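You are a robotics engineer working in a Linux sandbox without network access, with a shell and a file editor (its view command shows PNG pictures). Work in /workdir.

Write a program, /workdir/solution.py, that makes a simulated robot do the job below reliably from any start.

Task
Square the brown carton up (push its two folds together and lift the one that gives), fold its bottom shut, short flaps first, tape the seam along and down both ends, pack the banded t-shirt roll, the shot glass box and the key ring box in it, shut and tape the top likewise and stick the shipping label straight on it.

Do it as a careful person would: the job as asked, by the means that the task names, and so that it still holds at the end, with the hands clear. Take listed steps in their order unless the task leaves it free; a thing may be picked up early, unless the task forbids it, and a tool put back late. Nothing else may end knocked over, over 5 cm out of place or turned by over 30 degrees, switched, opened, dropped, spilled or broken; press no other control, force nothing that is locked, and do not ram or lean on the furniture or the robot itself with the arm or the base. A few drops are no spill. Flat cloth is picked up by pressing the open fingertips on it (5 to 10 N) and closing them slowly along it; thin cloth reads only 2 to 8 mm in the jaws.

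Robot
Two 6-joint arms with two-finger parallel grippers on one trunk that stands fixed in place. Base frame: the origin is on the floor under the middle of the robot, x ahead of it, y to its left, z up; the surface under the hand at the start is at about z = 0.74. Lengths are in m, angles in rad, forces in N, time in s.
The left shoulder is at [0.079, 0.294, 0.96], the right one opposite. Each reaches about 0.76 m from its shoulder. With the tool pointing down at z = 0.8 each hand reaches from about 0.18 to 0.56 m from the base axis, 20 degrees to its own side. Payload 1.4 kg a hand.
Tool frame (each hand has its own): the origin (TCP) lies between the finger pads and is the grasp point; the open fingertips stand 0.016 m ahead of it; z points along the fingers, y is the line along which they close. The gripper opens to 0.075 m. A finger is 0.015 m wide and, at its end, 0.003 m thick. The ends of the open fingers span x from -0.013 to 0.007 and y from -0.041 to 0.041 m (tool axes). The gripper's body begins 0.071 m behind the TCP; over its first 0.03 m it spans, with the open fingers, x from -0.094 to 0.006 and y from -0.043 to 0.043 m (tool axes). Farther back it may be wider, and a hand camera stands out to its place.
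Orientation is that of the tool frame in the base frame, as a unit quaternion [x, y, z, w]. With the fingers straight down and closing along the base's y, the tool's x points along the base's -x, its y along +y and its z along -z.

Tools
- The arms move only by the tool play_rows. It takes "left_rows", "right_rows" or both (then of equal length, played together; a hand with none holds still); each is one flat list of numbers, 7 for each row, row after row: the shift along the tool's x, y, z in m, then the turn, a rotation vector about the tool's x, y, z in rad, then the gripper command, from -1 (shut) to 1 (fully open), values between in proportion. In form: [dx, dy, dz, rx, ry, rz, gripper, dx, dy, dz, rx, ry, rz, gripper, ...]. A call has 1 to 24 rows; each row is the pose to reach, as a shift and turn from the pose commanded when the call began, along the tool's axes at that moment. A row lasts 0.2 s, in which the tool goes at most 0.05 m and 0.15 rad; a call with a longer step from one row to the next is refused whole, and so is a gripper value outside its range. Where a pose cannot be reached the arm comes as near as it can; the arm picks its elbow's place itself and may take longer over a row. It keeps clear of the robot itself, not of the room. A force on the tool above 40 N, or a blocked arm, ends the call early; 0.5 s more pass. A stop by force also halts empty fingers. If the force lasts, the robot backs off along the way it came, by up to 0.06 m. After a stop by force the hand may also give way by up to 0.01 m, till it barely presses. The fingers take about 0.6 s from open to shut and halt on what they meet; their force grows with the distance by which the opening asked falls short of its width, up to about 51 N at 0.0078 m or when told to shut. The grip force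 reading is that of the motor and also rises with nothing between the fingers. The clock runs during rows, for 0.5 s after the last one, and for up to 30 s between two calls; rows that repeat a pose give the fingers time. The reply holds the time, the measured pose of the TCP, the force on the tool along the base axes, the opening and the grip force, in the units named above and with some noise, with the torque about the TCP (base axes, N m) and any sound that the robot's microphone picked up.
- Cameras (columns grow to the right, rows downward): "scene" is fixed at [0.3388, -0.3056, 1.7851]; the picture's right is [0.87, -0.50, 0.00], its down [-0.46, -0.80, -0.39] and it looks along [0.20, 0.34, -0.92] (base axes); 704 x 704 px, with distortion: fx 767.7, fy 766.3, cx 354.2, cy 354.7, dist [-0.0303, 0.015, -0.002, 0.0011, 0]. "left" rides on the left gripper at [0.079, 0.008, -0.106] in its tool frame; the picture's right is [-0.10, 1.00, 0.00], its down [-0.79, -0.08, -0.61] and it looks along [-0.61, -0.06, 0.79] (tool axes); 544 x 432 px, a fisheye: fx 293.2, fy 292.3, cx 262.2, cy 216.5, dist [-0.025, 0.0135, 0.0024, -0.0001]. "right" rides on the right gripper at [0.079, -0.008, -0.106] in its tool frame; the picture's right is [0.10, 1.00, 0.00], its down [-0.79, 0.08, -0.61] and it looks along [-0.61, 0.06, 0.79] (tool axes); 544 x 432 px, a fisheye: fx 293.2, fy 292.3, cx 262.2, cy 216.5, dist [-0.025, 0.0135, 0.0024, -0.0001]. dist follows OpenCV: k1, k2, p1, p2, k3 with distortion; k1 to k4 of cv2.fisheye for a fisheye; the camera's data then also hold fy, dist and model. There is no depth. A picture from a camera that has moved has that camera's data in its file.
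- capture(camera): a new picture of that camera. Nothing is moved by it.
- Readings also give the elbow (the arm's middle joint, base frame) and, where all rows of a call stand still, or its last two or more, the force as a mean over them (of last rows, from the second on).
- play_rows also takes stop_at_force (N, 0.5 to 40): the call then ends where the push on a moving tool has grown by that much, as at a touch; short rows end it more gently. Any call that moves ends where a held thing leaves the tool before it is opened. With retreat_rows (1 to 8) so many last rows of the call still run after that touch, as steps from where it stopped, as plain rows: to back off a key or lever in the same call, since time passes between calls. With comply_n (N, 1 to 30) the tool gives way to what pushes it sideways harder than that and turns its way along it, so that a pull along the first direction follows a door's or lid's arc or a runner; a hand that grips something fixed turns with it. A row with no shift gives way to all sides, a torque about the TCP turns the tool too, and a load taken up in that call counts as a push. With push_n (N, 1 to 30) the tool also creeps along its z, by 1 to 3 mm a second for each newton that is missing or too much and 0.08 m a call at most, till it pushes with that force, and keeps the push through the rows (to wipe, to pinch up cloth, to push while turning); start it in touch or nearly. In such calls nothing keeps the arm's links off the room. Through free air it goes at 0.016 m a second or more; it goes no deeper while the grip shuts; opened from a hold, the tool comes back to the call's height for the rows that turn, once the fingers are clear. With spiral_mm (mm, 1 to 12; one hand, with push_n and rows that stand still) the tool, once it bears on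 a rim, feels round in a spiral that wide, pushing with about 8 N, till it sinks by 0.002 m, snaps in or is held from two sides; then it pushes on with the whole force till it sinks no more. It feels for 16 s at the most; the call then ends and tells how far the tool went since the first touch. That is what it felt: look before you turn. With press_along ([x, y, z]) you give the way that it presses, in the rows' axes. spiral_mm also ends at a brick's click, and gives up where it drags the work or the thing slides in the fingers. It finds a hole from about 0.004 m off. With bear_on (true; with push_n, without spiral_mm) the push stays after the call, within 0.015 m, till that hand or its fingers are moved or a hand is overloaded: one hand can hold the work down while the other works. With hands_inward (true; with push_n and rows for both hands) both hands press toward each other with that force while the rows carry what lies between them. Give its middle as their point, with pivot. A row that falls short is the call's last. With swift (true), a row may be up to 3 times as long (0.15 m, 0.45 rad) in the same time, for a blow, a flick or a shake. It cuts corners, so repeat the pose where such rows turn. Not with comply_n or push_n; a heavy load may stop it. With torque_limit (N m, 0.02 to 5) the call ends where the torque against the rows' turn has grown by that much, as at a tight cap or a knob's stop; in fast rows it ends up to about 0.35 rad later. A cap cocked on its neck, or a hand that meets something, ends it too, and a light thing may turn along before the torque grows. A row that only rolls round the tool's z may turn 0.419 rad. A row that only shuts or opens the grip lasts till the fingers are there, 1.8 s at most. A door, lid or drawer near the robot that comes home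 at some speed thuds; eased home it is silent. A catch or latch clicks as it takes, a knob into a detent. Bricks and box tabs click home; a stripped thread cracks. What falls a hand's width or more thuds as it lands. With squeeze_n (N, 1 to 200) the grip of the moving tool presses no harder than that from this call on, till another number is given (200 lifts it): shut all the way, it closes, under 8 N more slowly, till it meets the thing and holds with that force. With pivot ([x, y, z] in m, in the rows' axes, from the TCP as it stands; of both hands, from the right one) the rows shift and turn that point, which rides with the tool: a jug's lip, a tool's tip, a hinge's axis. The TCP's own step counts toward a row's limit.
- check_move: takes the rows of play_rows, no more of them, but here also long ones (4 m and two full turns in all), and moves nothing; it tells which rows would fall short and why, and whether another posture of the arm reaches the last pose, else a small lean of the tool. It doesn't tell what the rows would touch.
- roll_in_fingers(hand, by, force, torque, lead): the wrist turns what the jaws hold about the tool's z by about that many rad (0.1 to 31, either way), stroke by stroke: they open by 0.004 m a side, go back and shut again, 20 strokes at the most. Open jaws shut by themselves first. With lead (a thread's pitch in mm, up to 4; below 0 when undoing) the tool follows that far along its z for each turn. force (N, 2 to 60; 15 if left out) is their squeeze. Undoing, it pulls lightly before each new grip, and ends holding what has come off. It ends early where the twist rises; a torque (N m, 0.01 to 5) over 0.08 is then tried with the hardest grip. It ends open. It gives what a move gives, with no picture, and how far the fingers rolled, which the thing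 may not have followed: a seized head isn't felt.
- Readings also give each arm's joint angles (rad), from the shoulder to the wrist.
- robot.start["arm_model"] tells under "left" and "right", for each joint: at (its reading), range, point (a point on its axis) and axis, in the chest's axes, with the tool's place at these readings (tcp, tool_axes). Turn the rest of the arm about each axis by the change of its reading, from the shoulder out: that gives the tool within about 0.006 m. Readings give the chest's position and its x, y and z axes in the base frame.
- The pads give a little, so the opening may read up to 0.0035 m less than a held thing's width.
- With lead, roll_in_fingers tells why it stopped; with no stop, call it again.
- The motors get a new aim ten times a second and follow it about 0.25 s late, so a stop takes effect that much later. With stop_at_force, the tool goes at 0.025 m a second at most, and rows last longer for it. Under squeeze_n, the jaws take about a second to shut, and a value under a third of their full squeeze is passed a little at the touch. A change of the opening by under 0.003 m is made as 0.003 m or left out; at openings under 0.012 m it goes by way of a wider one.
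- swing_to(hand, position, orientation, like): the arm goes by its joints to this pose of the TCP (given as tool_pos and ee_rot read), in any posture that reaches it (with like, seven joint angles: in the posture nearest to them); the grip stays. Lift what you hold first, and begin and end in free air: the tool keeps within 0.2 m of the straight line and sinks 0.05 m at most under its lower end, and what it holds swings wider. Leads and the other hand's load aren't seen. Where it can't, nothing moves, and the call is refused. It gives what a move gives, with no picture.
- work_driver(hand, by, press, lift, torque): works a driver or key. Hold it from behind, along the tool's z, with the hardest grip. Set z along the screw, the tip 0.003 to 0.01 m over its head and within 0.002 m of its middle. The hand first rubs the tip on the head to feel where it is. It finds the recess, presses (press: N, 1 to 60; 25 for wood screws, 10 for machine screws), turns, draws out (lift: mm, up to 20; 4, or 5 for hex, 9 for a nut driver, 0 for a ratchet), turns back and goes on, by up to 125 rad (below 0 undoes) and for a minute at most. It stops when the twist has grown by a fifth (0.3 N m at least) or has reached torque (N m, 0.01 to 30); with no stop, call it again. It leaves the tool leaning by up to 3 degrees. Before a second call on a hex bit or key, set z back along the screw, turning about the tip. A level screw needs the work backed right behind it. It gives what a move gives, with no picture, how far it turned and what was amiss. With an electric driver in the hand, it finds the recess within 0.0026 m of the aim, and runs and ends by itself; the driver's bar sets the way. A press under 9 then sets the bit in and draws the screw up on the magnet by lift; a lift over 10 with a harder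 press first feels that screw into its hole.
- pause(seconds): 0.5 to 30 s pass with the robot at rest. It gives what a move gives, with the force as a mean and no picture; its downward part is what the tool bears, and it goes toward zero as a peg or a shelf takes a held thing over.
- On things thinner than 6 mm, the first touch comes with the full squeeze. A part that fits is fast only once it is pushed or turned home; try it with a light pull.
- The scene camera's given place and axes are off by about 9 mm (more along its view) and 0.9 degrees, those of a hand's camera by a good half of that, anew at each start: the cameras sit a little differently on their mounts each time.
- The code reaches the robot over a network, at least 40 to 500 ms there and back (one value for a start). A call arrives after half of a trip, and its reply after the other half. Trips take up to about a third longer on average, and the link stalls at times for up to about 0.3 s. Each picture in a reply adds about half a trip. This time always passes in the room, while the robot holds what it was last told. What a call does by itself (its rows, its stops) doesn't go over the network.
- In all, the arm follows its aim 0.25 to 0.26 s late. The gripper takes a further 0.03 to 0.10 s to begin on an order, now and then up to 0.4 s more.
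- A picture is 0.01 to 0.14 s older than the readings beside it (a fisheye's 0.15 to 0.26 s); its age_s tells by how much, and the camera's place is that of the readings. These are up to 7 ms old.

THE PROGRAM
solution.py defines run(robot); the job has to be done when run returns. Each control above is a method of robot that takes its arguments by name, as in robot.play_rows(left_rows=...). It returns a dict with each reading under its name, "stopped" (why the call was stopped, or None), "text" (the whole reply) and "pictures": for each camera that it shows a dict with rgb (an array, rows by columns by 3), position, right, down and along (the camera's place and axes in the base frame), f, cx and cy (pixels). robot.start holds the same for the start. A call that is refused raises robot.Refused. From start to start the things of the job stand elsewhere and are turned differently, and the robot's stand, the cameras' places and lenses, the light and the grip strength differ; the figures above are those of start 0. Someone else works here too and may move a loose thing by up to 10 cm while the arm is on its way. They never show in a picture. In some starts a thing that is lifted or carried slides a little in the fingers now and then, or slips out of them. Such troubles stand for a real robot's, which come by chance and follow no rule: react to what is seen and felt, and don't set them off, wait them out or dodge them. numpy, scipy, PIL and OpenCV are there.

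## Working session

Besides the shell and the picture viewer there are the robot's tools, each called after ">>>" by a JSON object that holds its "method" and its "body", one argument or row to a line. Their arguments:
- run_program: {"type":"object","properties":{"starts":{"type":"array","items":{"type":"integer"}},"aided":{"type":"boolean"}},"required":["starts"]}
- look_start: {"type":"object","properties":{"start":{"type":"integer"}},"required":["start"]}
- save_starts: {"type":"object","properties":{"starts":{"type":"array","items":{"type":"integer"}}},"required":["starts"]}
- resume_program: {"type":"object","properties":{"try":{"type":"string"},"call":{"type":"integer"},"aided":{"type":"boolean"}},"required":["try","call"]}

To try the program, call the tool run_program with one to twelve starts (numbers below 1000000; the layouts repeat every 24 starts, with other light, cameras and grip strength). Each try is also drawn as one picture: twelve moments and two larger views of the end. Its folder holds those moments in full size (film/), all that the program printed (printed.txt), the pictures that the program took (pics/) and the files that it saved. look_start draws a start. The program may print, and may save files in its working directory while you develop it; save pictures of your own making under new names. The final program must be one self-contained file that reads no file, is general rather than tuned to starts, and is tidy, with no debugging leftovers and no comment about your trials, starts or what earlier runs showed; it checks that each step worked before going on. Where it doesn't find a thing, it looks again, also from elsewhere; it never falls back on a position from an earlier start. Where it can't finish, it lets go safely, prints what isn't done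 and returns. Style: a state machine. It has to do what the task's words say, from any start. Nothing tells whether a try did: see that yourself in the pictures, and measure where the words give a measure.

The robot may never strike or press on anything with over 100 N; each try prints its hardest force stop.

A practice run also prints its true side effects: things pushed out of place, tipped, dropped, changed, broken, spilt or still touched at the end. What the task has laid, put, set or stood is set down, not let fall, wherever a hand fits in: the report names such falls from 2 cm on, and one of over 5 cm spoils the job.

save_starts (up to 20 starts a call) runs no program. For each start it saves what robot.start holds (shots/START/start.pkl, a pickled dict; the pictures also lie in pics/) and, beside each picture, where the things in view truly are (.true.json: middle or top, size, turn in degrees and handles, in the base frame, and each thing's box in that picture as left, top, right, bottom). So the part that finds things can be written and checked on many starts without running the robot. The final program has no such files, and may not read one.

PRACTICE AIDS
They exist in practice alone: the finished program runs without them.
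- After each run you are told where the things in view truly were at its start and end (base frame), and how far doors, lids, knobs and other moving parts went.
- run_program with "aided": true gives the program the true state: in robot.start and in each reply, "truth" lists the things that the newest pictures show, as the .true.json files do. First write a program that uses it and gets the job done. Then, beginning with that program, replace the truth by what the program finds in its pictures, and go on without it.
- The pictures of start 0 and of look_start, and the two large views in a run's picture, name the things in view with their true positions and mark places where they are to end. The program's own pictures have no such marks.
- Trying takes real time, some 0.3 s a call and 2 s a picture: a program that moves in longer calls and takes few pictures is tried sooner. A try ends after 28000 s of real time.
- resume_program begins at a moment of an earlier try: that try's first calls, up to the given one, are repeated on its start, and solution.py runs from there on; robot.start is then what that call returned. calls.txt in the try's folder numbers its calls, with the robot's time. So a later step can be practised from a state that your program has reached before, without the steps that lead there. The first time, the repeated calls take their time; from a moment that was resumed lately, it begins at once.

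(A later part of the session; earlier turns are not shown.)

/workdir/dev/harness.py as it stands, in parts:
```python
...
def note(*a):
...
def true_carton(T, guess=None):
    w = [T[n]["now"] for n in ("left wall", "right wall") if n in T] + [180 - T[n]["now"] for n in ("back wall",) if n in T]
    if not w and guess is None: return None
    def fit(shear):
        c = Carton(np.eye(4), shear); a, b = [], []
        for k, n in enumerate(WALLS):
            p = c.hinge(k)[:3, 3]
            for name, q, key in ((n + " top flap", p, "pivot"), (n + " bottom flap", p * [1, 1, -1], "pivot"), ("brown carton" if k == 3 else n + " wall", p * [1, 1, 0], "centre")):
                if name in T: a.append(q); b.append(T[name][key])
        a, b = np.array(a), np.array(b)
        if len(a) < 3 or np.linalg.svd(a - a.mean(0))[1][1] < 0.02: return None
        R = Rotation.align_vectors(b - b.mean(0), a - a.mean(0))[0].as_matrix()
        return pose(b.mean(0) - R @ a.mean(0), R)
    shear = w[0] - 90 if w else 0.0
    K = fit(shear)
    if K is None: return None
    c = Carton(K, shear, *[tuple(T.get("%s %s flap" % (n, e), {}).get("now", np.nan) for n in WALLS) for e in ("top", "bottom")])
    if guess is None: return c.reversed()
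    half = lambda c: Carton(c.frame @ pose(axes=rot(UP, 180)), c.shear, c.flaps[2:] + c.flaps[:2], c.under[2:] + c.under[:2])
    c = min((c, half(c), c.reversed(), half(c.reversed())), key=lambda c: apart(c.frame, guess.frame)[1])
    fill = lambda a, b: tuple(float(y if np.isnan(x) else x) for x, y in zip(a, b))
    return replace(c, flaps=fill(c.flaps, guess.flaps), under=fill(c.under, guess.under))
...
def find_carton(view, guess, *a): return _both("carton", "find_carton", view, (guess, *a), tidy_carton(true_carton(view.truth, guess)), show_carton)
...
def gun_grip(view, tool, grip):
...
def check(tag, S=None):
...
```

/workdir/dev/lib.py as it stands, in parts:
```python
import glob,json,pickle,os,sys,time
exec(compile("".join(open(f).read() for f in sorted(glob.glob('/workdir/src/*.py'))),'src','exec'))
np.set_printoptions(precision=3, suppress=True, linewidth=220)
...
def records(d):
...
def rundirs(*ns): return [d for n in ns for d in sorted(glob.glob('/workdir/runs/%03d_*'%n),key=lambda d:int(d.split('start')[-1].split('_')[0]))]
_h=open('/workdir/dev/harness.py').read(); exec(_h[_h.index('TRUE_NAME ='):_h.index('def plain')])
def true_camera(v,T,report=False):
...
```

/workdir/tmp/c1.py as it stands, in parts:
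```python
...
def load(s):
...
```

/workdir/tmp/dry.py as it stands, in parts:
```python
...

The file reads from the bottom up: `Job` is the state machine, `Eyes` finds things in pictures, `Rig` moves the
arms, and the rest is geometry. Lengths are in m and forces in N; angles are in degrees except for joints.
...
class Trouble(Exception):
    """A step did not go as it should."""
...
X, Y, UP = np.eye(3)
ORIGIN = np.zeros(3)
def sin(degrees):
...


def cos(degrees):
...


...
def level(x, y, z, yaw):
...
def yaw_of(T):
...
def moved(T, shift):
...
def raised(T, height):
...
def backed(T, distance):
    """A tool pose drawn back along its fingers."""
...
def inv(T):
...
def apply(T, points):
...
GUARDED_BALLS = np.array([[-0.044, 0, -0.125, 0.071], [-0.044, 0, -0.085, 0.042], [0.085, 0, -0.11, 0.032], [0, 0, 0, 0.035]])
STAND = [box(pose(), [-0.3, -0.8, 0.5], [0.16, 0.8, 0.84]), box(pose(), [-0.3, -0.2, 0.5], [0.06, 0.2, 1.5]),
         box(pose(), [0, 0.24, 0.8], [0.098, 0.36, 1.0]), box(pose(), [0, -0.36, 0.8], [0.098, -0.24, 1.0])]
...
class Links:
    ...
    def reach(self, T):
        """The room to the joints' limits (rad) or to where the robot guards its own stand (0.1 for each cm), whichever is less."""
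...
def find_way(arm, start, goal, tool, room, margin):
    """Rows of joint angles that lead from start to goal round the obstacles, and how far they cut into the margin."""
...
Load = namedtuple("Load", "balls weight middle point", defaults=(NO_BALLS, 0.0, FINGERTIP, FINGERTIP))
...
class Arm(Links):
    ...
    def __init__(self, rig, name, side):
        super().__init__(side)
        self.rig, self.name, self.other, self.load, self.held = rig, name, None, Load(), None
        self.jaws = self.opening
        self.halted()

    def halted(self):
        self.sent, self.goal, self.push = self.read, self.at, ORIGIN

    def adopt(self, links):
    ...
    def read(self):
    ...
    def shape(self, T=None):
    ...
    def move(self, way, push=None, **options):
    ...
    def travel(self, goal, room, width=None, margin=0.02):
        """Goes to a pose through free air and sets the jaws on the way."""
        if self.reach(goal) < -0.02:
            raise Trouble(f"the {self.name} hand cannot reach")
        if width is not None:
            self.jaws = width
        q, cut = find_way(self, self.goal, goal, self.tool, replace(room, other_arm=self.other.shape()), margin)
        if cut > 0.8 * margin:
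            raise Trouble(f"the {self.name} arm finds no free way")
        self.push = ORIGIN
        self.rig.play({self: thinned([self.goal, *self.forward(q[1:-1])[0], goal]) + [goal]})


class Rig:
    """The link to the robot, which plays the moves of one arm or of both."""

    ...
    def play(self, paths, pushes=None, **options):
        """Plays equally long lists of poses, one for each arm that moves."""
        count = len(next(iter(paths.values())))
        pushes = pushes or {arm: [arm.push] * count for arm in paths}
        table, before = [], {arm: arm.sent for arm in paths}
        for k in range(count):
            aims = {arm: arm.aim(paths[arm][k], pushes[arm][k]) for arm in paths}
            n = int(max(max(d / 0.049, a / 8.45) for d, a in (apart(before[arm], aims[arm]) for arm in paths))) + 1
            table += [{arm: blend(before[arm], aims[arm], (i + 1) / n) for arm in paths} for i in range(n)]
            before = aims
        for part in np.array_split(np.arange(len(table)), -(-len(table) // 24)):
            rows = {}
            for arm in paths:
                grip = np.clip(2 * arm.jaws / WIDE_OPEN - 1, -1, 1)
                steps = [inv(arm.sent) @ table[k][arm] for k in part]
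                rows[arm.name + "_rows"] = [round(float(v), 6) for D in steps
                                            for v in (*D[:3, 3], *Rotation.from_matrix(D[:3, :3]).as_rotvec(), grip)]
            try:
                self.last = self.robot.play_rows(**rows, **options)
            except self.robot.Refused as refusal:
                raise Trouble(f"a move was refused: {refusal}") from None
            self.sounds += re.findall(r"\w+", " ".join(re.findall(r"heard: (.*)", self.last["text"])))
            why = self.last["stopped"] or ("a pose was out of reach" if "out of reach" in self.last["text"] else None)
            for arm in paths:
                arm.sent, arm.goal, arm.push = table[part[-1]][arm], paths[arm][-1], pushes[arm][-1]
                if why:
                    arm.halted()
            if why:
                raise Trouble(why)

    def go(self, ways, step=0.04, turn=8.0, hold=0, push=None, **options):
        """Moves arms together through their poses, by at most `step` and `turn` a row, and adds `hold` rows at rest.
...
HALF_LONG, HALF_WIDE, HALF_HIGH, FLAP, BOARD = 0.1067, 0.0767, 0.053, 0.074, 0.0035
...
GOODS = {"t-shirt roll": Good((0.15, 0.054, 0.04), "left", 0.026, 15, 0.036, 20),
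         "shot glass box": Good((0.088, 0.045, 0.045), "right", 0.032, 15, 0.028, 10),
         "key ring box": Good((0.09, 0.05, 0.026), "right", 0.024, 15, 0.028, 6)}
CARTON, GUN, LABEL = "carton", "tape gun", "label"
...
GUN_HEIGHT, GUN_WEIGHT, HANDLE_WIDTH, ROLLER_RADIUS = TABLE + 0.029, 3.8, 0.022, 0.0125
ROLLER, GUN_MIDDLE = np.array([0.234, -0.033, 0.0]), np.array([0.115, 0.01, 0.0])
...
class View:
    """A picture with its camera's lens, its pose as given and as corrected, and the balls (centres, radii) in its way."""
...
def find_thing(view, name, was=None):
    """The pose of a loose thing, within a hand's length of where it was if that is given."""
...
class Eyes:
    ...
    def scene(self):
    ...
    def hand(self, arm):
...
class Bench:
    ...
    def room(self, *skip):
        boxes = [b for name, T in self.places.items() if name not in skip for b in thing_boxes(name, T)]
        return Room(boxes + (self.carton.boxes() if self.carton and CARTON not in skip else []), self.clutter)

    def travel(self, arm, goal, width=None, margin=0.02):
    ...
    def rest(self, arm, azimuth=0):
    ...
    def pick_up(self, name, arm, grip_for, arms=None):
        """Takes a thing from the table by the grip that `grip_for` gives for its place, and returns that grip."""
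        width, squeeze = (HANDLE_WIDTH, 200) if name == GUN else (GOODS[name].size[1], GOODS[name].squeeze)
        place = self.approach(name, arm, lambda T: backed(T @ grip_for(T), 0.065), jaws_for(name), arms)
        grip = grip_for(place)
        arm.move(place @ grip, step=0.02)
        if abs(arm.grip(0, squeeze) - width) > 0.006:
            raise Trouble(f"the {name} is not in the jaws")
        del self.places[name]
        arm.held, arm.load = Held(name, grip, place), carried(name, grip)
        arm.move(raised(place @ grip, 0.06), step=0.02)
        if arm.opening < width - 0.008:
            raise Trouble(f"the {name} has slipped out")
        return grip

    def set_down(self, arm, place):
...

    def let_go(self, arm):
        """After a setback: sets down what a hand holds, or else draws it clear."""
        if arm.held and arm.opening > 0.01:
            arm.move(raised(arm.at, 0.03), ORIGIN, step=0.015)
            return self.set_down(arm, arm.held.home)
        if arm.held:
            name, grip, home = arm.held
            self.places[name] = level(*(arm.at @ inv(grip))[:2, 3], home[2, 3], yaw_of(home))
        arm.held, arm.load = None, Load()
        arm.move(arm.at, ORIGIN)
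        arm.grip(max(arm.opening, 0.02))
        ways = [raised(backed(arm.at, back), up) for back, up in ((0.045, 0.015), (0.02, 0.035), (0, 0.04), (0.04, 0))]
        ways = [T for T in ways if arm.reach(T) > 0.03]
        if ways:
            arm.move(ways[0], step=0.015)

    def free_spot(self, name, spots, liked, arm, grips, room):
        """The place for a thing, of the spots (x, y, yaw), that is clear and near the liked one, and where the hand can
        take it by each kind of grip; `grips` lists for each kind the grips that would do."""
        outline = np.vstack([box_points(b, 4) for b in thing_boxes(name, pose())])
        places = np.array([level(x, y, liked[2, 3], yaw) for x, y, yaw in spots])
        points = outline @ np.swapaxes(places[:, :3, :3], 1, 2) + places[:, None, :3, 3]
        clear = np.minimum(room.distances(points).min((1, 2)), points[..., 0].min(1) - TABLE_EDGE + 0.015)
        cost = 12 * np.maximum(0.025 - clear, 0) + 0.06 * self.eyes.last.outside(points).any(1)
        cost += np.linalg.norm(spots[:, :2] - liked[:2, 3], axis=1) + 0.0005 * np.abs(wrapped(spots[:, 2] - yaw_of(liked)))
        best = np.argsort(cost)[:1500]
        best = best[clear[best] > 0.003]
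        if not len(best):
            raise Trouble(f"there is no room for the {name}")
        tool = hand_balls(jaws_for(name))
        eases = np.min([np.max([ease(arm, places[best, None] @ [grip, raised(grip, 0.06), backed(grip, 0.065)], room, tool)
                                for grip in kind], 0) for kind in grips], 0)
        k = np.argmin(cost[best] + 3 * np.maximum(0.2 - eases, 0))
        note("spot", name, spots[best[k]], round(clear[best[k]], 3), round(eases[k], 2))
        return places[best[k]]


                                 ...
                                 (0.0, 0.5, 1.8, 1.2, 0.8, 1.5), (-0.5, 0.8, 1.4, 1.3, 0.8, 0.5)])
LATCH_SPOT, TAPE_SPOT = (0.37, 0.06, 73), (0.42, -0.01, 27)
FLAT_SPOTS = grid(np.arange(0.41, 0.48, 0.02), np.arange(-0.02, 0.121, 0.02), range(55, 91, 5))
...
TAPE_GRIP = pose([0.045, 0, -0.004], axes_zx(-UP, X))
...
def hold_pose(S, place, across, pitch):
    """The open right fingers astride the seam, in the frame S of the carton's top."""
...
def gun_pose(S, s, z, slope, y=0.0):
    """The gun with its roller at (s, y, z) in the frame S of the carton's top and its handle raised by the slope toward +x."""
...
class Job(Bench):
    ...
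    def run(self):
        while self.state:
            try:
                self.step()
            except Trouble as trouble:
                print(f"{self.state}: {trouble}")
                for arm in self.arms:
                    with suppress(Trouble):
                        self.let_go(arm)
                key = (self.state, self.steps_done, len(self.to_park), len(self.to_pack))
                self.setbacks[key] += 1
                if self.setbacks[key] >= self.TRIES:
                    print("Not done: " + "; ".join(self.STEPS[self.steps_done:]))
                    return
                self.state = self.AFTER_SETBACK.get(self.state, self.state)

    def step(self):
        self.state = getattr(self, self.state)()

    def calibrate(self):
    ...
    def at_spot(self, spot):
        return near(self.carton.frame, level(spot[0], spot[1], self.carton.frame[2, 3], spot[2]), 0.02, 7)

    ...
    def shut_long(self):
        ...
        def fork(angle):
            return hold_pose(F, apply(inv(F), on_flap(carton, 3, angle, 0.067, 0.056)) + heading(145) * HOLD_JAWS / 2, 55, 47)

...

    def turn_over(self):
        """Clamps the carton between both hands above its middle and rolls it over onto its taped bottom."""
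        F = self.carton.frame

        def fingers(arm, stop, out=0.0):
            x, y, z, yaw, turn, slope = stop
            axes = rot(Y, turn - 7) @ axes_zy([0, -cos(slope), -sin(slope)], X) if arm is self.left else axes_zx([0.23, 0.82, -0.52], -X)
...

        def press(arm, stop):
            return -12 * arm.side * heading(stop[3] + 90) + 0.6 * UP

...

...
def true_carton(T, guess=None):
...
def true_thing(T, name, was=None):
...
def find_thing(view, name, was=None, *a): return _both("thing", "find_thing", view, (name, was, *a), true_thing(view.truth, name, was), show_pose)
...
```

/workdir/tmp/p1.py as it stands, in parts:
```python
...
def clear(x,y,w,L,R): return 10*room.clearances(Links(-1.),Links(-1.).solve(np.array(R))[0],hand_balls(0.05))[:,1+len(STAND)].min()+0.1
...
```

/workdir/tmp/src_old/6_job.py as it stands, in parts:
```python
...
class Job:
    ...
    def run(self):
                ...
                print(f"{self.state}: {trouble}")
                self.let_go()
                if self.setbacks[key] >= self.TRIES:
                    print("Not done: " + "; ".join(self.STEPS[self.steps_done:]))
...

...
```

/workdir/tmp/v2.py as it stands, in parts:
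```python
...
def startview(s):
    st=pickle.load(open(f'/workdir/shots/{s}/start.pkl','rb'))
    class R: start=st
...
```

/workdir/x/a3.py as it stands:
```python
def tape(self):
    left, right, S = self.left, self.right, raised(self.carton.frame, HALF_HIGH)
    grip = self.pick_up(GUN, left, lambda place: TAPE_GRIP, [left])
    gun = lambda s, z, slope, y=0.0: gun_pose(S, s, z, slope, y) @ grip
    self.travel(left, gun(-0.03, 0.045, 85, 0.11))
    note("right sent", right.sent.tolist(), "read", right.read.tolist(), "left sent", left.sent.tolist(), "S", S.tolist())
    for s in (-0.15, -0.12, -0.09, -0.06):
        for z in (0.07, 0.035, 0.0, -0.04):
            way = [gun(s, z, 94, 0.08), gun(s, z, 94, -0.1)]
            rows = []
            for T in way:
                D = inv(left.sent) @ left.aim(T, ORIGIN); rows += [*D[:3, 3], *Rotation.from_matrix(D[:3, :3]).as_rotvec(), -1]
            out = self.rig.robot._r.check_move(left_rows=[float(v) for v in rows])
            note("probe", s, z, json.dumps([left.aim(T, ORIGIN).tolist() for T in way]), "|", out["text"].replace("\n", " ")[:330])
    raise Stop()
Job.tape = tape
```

```bash
cd /workdir; cat > dev/ed.py <<'E'
import glob
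def sub(a,b,n=1):
    fs=[f for f in sorted(glob.glob('/workdir/src/*.py'))+['/workdir/dev/harness.py'] if a in open(f).read()]
    assert len(fs)==1,(len(fs),a[:80]); s=open(fs[0]).read(); assert n is None or s.count(a)==n,(s.count(a),a[:80]); open(fs[0],'w').write(s.replace(a,b))
def between(a,z,b):
    fs=[f for f in sorted(glob.glob('/workdir/src/*.py')) if a in open(f).read()]
    assert len(fs)==1,(len(fs),a[:80]); s=open(fs[0]).read(); assert s.count(a)==1,a; i=s.index(a); j=s.index(z,i) if z else len(s); open(fs[0],'w').write(s[:i]+b+s[j:])
E
python3 - <<'E'
exec(open('/workdir/dev/ed.py').read())
sub("""        self.jaws = self.opening
        self.halted()

    def halted(self):
        self.sent, self.goal, self.push = self.read, self.at, ORIGIN
""","""        self.jaws, self.adrift = self.opening, False
        self.halted()

    def halted(self):
        self.sent, self.goal, self.push = self.read, self.at, ORIGIN

    def fell_short(self):
        \"\"\"After a pose out of reach, what the arm aims at can only be reckoned from where it is.\"\"\"
        self.sent, self.goal, self.adrift = self.aim(self.at, self.push), self.at, True
""")
sub("""        q, cut = find_way(self, self.goal, goal, self.tool, replace(room, other_arm=self.other.shape()), margin)
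""","""        centres, radii = self.other.shape()
        radii[1:4] += GUARDED_ELBOW
        q, cut = find_way(self, self.goal, goal, self.tool, replace(room, other_arm=(centres, radii)), margin)
""")
sub("""goal]) + [goal]})
""","""goal]) + [goal]})
        if self.adrift:
            self.sent, self.adrift = self.aim(self.at, ORIGIN), self.load.weight > 0
            self.move(goal, step=0.01)
""")
sub("STAND = [box","GUARDED_ELBOW = 0.035\nSTAND = [box")
sub("""            why = self.last["stopped"] or ("a pose was out of reach" if "out of reach" in self.last["text"] else None)
""","""            stopped, short = self.last["stopped"], "out of reach" in self.last["text"]
""")
sub("""                if why:
                    arm.halted()
            if why:
                raise Trouble(why)
""","""                if stopped:
                    arm.halted()
                elif short:
                    arm.fell_short()
            if stopped or short:
                raise Trouble(stopped or "a pose was out of reach")
""")
sub("""        boxes = [b for name""","""        skip += tuple(arm.held.name for arm in self.arms if arm.held)
        boxes = [b for name""")
sub("        del self.places[name]\n","")
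between("    def let_go(self, arm):","    def free_spot",'''    def draw_clear(self, arm):
        """After a setback: lets go of a flap, and draws the hand off whatever it touches."""
        if arm.held and arm.opening < 0.01:
            name, grip, home = arm.held
            self.places[name], arm.held = level(*(arm.at @ inv(grip))[:2, 3], home[2, 3], yaw_of(home)), None
        arm.move(arm.at, ORIGIN)
        if arm.held:
            ways = [moved(arm.at, [0, arm.side * aside, 0.03]) for aside in (0.02, 0)]
        else:
            arm.load = Load()
            arm.grip(max(arm.opening, 0.02))
            ways = [raised(backed(arm.at, back), up) for back, up in ((0.045, 0.015), (0.02, 0.035), (0, 0.04), (0.04, 0))]
        ways = [T for T in ways if arm.reach(T) > 0.03]
        if ways:
            arm.move(ways[0], step=0.015)

    def let_go(self):
        """Draws both hands clear and sets down what they hold."""
        for arm in self.arms:
            with suppress(Trouble):
                self.draw_clear(arm)
        for arm in self.arms:
            if arm.held:
                with suppress(Trouble):
                    self.rest(arm.other)
                with suppress(Trouble):
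                    self.set_down(arm, arm.held.home)

''')
sub("""                for arm in self.arms:
                    with suppress(Trouble):
                        self.let_go(arm)
""","""                self.let_go()
""")
sub("""        self.state = getattr(self, self.state)()
""","""        if self.left.held or self.right.held:
            raise Trouble("a hand is not free")
        self.state = getattr(self, self.state)()
""")
sub("(0.42, -0.01, 27)","(0.43, 0.012, 23)")
sub("spot[2]), 0.02, 7)","spot[2]), 0.016, 4.5)")
sub("HOLD_JAWS / 2, 55, 47)","HOLD_JAWS / 2, 55, 42)")
between("    def tape(self):","    def turn_over",'''    def tape(self):
        """Lays one strip up the near end, along the seam and down the far end. The roller finds the walls and edges by feel."""
        left, right, S = self.left, self.right, raised(self.carton.frame, HALF_HIGH)
        grip, along = self.pick_up(GUN, left, lambda place: TAPE_GRIP, [left]), S[:3, 0]
        self.eyes.hand(left)

        def gun(s, z, slope, y=0.0):
            return gun_pose(S, s, z, slope, y) @ grip

        def roller():
            return apply(inv(S) @ left.at @ inv(grip), ROLLER)[::2]

        def expect(rips, height=None):
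            note("roller", 1000 * roller(), self.rig.sounds.count("rip"))
            if height is not None and abs(roller()[1] - height) > 0.008:
                raise Trouble("the roller does not run on the carton")
            if "snap" in self.rig.sounds or self.rig.sounds.count("rip") < rips:
                raise Trouble("the tape does not take hold")

        self.travel(left, gun(-0.03, 0.045, 85, 0.11))
        self.eyes.hand(left)
        grip = gun_grip(self.eyes.scene(), left.at, grip)
        left.move(gun(-0.075, 0.035, 94, 0.052), step=0.02)
        left.move(gun(-0.075, 0.006, 94, 0.052), -4 * UP, step=0.006, hold=2)
        top = roller()[1] - ROLLER_RADIUS
        note("top", top)
        way = ((-0.08, 0.032, 0.05), (-0.125, 0.027, 0.025), (-0.141, 0, 0.012), (-0.141, -0.04, 0))
        left.move([gun(s, top + z, 94, y) for s, z, y in way], ORIGIN, step=0.02)
        self.rig.sounds.clear()
        left.move(gun(-0.11, top - 0.04, 94), 4 * along, step=0.006, hold=2)
        check("wall", S)
        expect(0)
        left.move(gun(roller()[0], top - 0.015, 94), 5 * along + 1.5 * UP, step=0.006)
        wall, aim = roller()[0], np.array([roller()[0], top - 0.015])
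        for _ in range(14):
            over, above = (roller() - [wall, top]) / ROLLER_RADIUS
            note("  edge", 1000 * (roller() - [wall, top]), 1000 * (aim - [wall, top]))
            if over > 1:
                break
            angle = np.degrees(min(np.arccos(1 - max(over, 0)), np.arcsin(np.clip(above + 2 * (over > 0.25), 0, 1))))
            aim += 0.005 * np.array([sin(angle), cos(angle)])
            left.move(gun(*aim, 94), 4.2 * (cos(angle - 15) * along - sin(angle - 15) * UP))
        expect(1, top + ROLLER_RADIUS)
        z = roller()[1]
        left.move([gun(roller()[0] + 0.005, z, 95), gun(wall + 0.055, z, 98)], -5.5 * UP, step=0.008)
        check("top", S)
        expect(3, z)
        right.move([right.goal, raised(right.goal, 0.03)], ORIGIN, step=0.02)
        self.travel(right, hold_pose(S, [-0.07, -0.10, 0.03], 55, 45), margin=0.012)
        left.move([gun(0.0, z, 90), gun(0.06, z + 0.006, 50)], step=0.01, turn=3.5)
        check("mid", S)
        expect(6, z + 0.003)
        hold = hold_pose(S, [-0.055, -0.005, 0], 45, 55)
        self.travel(right, raised(hold, 0.025), margin=0.012)
        right.move([hold, hold], [ORIGIN, -14 * UP], step=0.008)
        left.move(gun(wall + 0.195, z + 0.008, 42), step=0.01, turn=3.5)
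        z = roller()[1]
        for s in wall + np.arange(0.2, 0.28, 0.005):
            left.move(gun(s, z, 42))
            if roller()[1] < z - 0.005:
                break
        note("far edge", s - wall)
        left.move(gun(roller()[0], z - 0.025, 42), -5 * along, step=0.005)
        wall, laid = roller()[0], self.rig.sounds.count("rip")
        left.move(gun(wall, z - 0.012, 42), step=0.005)
        left.move([gun(wall, z - 0.03, 42), gun(wall, z - 0.054, 42)], -5 * along - 1.5 * UP, step=0.006)
        check("down", S)
        expect(laid + 1)
        z = roller()[1]
        left.move([gun(wall + 0.01, z, 45), gun(wall + 0.045, z + 0.01, 55), gun(wall + 0.035, 0.05, 60)], ORIGIN, step=0.012)
        note("sounds", Counter(self.rig.sounds))
        right.move([right.goal, raised(right.goal, 0.04)], ORIGIN, step=0.02)
        self.set_down(left, self.gun_stand)
        if min(self.find_carton().flaps) < 80:
            raise Trouble("the tape does not hold the flaps")
        self.steps_done += 1
        return "turn_over" if self.to_pack else "return_gun"

''')
sub("""    shear = w[0] - 90 if w else 0.0
""","""    if not w and not guess.standing: return None
    shear = w[0] - 90 if w else 0.0
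""")
E
grep -n "tape" dev/dryrun | cut -c1-200; sed -n '/== place_flat/,/== stand_up/p' runs/082_start0/log.txt | head -8; python3 - <<'E'
exec(open('/workdir/dev/lib.py').read())
R=records('/workdir/runs/082_start0')
r=[r for r in R if r['n']==94][0]
print([(k,v.get('now')) for k,v in r['T'].items()])
E
```

```text
53:        while f and f.f_code.co_name!='tape': f=f.f_back
== place_flat #93 t=174
  #94 scene find_carton true: c [0.561 0.131 0.818] yaw 79.2 up 0.00 shear -0 flaps [0. 0. 0. 0.]
== stand_up #94 t=174
== place_flat #105 t=197
  #106 scene find_carton true: c [0.524 0.056 0.746] yaw 62.2 up 0.00 shear 88 flaps [0. 0. 0. 0.]
opening room 0.5654 1.3
  #114 scene find_carton true: c [0.473 0.058 0.746] yaw 67.0 up 0.00 shear 88 flaps [0. 0. 0. 0.]
opening room 1.2572 1.3
[('brown carton', None), ('banded t-shirt roll', None), ('inside', None), ('shot glass box', None), ('key ring box', None), ('shipping label', None), ('silicone wrap', None), ('left bottom flap', 0.0), ('front bottom flap', 0.0), ('folded printed t-shirt', None), ('oven rack', None)]
```

```bash
cd /workdir; python3 - <<'E'
p='dev/dryrun'; s=open(p).read()
s=s.replace("        if JOB.state=='prise' and","        if f and a.held and 'aim' in f.f_locals and 'z' not in f.f_locals and f.f_locals['aim'][1]>f.f_locals['top']+0.002: G=moved(G,0.004*f.f_locals['along'])\n        if JOB.state=='prise' and")
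open(p,'w').write(s)
E
cat > tmp/t1.py <<'E'
exec(open('/workdir/dev/lib.py').read())
MAPS=pickle.load(open('/workdir/tmp/maps.pkl','rb'))
print(MAPS.keys())
for s in range(24):
    st=pickle.load(open(f'/workdir/shots/{s}/start.pkl','rb')); T={}
    for c in ('left','right','scene'):
        for t in json.load(open(f'/workdir/shots/{s}/pics/000_{c}.true.json'))['things']: T[t['name'].replace('brown carton ','')]=t
    v=View(st['pictures']['scene'],(np.zeros((1,3)),np.zeros(1)))
    out=[]
    for n in (*GOODS,GUN,LABEL):
        P=true_thing(T,n)
        if P is None: P=find_thing(v,n)
        out.append('None' if P is None else '(%.2f %5.2f %4.0f)'%(*P[:2,3],yaw_of(P)))
    c=true_carton(T)
    print('%2d'%s,*out,'flat',c and '(%.2f %.2f %.0f)'%(*c.frame[:2,3],yaw_of(c.frame)))
E
python3 tmp/t1.py; dev/dryall 3 12 7 22 | cut -c1-140
```

```text
dict_keys([0, 1, 2, 3, 4, 5, 6, 7, 8, 9, 10, 11])
 0 (0.37  0.31   27) (0.53 -0.23 -144) (0.30 -0.12  166) (0.62  0.35   -7) (0.70 -0.10  -29) flat (0.52 0.06 62)
 1 (0.43  0.37   81) (0.59 -0.17  -99) (0.41 -0.13  -25) (0.59  0.40   -3) (0.68 -0.15    0) flat (0.53 0.08 73)
 2 (0.31  0.28  -67) (0.51 -0.25  134) (0.27 -0.15   75) (0.57  0.29   10) (0.65 -0.24  -14) flat (0.48 -0.01 106)
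 3 (0.34  0.23  -50) (0.32 -0.15   37) (0.55 -0.32  132) (0.63  0.23    8) (0.70 -0.29  -12) flat (0.51 -0.06 98)
 4 (0.43  0.37  175) (0.58 -0.21  -84) (0.39 -0.16   72) (0.61  0.39  -11) (0.71 -0.18    6) flat (0.52 0.06 119)
 5 (0.30  0.06  -91) (0.47 -0.14 -164) (0.30 -0.18 -123) (0.54  0.36    2) (0.62 -0.12    0) flat (0.48 0.12 94)
 6 (0.42  0.40  -89) (0.53 -0.16   93) (0.23 -0.01  -16) (0.58  0.36   14) (0.64 -0.14    8) flat (0.52 0.17 168)
 7 (0.28  0.07   82) (0.35 -0.31  -91) (0.30 -0.13 -100) (0.47  0.24    4) (0.49 -0.28  -13) flat (0.51 -0.02 90)
 8 (0.33  0.33  118) (0.49 -0.22   16) (0.33 -0.23  -64) None (0.60 -0.23    7) flat (0.43 0.03 83)
 9 (0.29  0.29 -150) (0.25 -0.23  134) (0.28 -0.10  159) None (0.65 -0.21  -26) flat (0.46 0.02 126)
10 (0.41  0.26  131) (0.32 -0.25    1) (0.46 -0.31   31) (0.60  0.23   -2) (0.70 -0.30  -13) flat (0.42 -0.02 80)
11 (0.33  0.26   63) (0.49 -0.21  -81) (0.30 -0.21 -166) (0.58  0.32   -6) (0.62 -0.25   37) flat (0.49 0.02 82)
12 (0.30  0.20 -132) (0.69 -0.10  157) (0.31 -0.32 -178) (0.61  0.21   -2) (0.66 -0.37  -11) flat (0.49 -0.09 82)
13 (0.31  0.22  -97) (0.53 -0.20 -136) (0.38 -0.25   62) None (0.64 -0.19  -11) flat (0.53 0.10 82)
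14 (0.45  0.38   15) (0.53 -0.19  -73) (0.38 -0.27   40) (0.64  0.31    5) (0.64 -0.20    4) flat (0.47 0.10 92)
15 (0.33  0.23 -179) (0.43 -0.30 -111) (0.26 -0.22 -169) (0.57  0.28   -6) (0.62 -0.30   10) flat (0.50 -0.05 90)
16 (0.35  0.25 -142) (0.50 -0.23 -102) (0.28 -0.11  -89) (0.58  0.31   -3) (0.65 -0.23   27) flat (0.52 0.02 94)
17 (0.42  0.26  152) (0.54 -0.28  -83) (0.41 -0.29  166) (0.60  0.23   -0) (0.66 -0.20  -30) flat (0.42 -0.03 48)
18 (0.34  0.31   33) (0.27 -0.15  -15) (0.53 -0.22  140) (0.63  0.31   20) (0.65 -0.15   12) flat (0.36 0.03 -18)
19 (0.44  0.29    1) (0.41 -0.23 -164) (0.59 -0.01  -12) None (0.60 -0.26  -16) flat (0.32 0.00 64)
20 (0.25  0.26 -138) (0.41 -0.25  -49) (0.28 -0.08  -60) (0.55  0.28   -4) (0.61 -0.24   27) flat (0.50 0.02 89)
21 (0.30  0.32 -118) (0.38 -0.12    1) (0.53 -0.22   67) None (0.65 -0.19   -4) flat (0.52 0.05 111)
22 (0.27  0.28   89) (0.50 -0.22  -95) (0.36 -0.14  -72) (0.51  0.34   -3) (0.59 -0.18  -20) flat (0.48 0.05 67)
23 (0.37  0.35   17) (0.29 -0.11  -66) (0.47 -0.16  -14) None (0.60 -0.22   -2) flat (0.52 0.07 75)
start 3 [ 0.  -0.1]
    ** TROUBLE tape #184 the left hand cannot reach ['tape:1624', 'pick_up:1046', 'approach:1035']
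    == END tape #184 t=370
start 12 [ 0.   -0.15]
    ** TROUBLE park #39 the right hand cannot reach ['park:1297', 'pick_up:1046', 'approach:1035']
    == END park #39 t=93
start 7 [-0.05 -0.1 ]
    !!REACH prise 1397: right 0.02 [ 0.038  0.484  2.607 -0.362  0.697  0.484] [ 0.3   -0.154  0.787]
    !!HIT square_up 1411:travel<travel right shot glass box -0.001
    !!HIT square_up 1415: right label -0.016
    !!HIT square_up 1416: right label -0.023
    !!HIT tape 1640:travel<travel left tape gun -0.019
start 22 [-0.05  0.  ]
    !!HIT prise 1373: left t-shirt roll -0.002
    !!HIT tape 1640:travel<travel left tape gun -0.017
    !!HIT turn_over 1715:travel<travel right label -0.002
```

```bash
cd /workdir; wc -l src/* dev/*.py
```

```text
   138 src/1_geometry.py
   363 src/2_arms.py
    91 src/3_things.py
    73 src/4_camera.py
   135 src/5_eyes.py
   128 src/6_calibration.py
   187 src/7_bench.py
   703 src/8_job.py
    47 dev/cam.py
    14 dev/crop.py
   152 dev/dbg.py
    18 dev/e1.py
    44 dev/e10.py
    32 dev/e11.py
    24 dev/e12.py
    24 dev/e13.py
    27 dev/e14.py
    22 dev/e15.py
    27 dev/e16.py
    19 dev/e17.py
    33 dev/e18.py
    18 dev/e19.py
    25 dev/e2.py
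    20 dev/e20.py
    20 dev/e21.py
    22 dev/e22.py
    25 dev/e23.py
    13 dev/e24.py
    45 dev/e25.py
    61 dev/e26.py
    17 dev/e27.py
    31 dev/e28.py
    28 dev/e29.py
    13 dev/e3.py
    22 dev/e30.py
    26 dev/e31.py
    20 dev/e32.py
    30 dev/e33.py
    30 dev/e34.py
    30 dev/e35.py
    25 dev/e36.py
    21 dev/e37.py
    33 dev/e38.py
    13 dev/e39.py
    26 dev/e4.py
     5 dev/e40.py
    34 dev/e41.py
    26 dev/e42.py
    26 dev/e43.py
    30 dev/e44.py
    26 dev/e5.py
    22 dev/e6.py
    16 dev/e7.py
    31 dev/e8.py
    61 dev/e9.py
     7 dev/ed.py
    50 dev/flaps.py
    45 dev/gun.py
   183 dev/harness.py
   112 dev/kin.py
    51 dev/lib.py
    13 dev/mont.py
     9 dev/off.py
   119 dev/plan.py
   119 dev/rig.py
    81 dev/steps.py
    25 dev/x_arm.py
  4006 total
```

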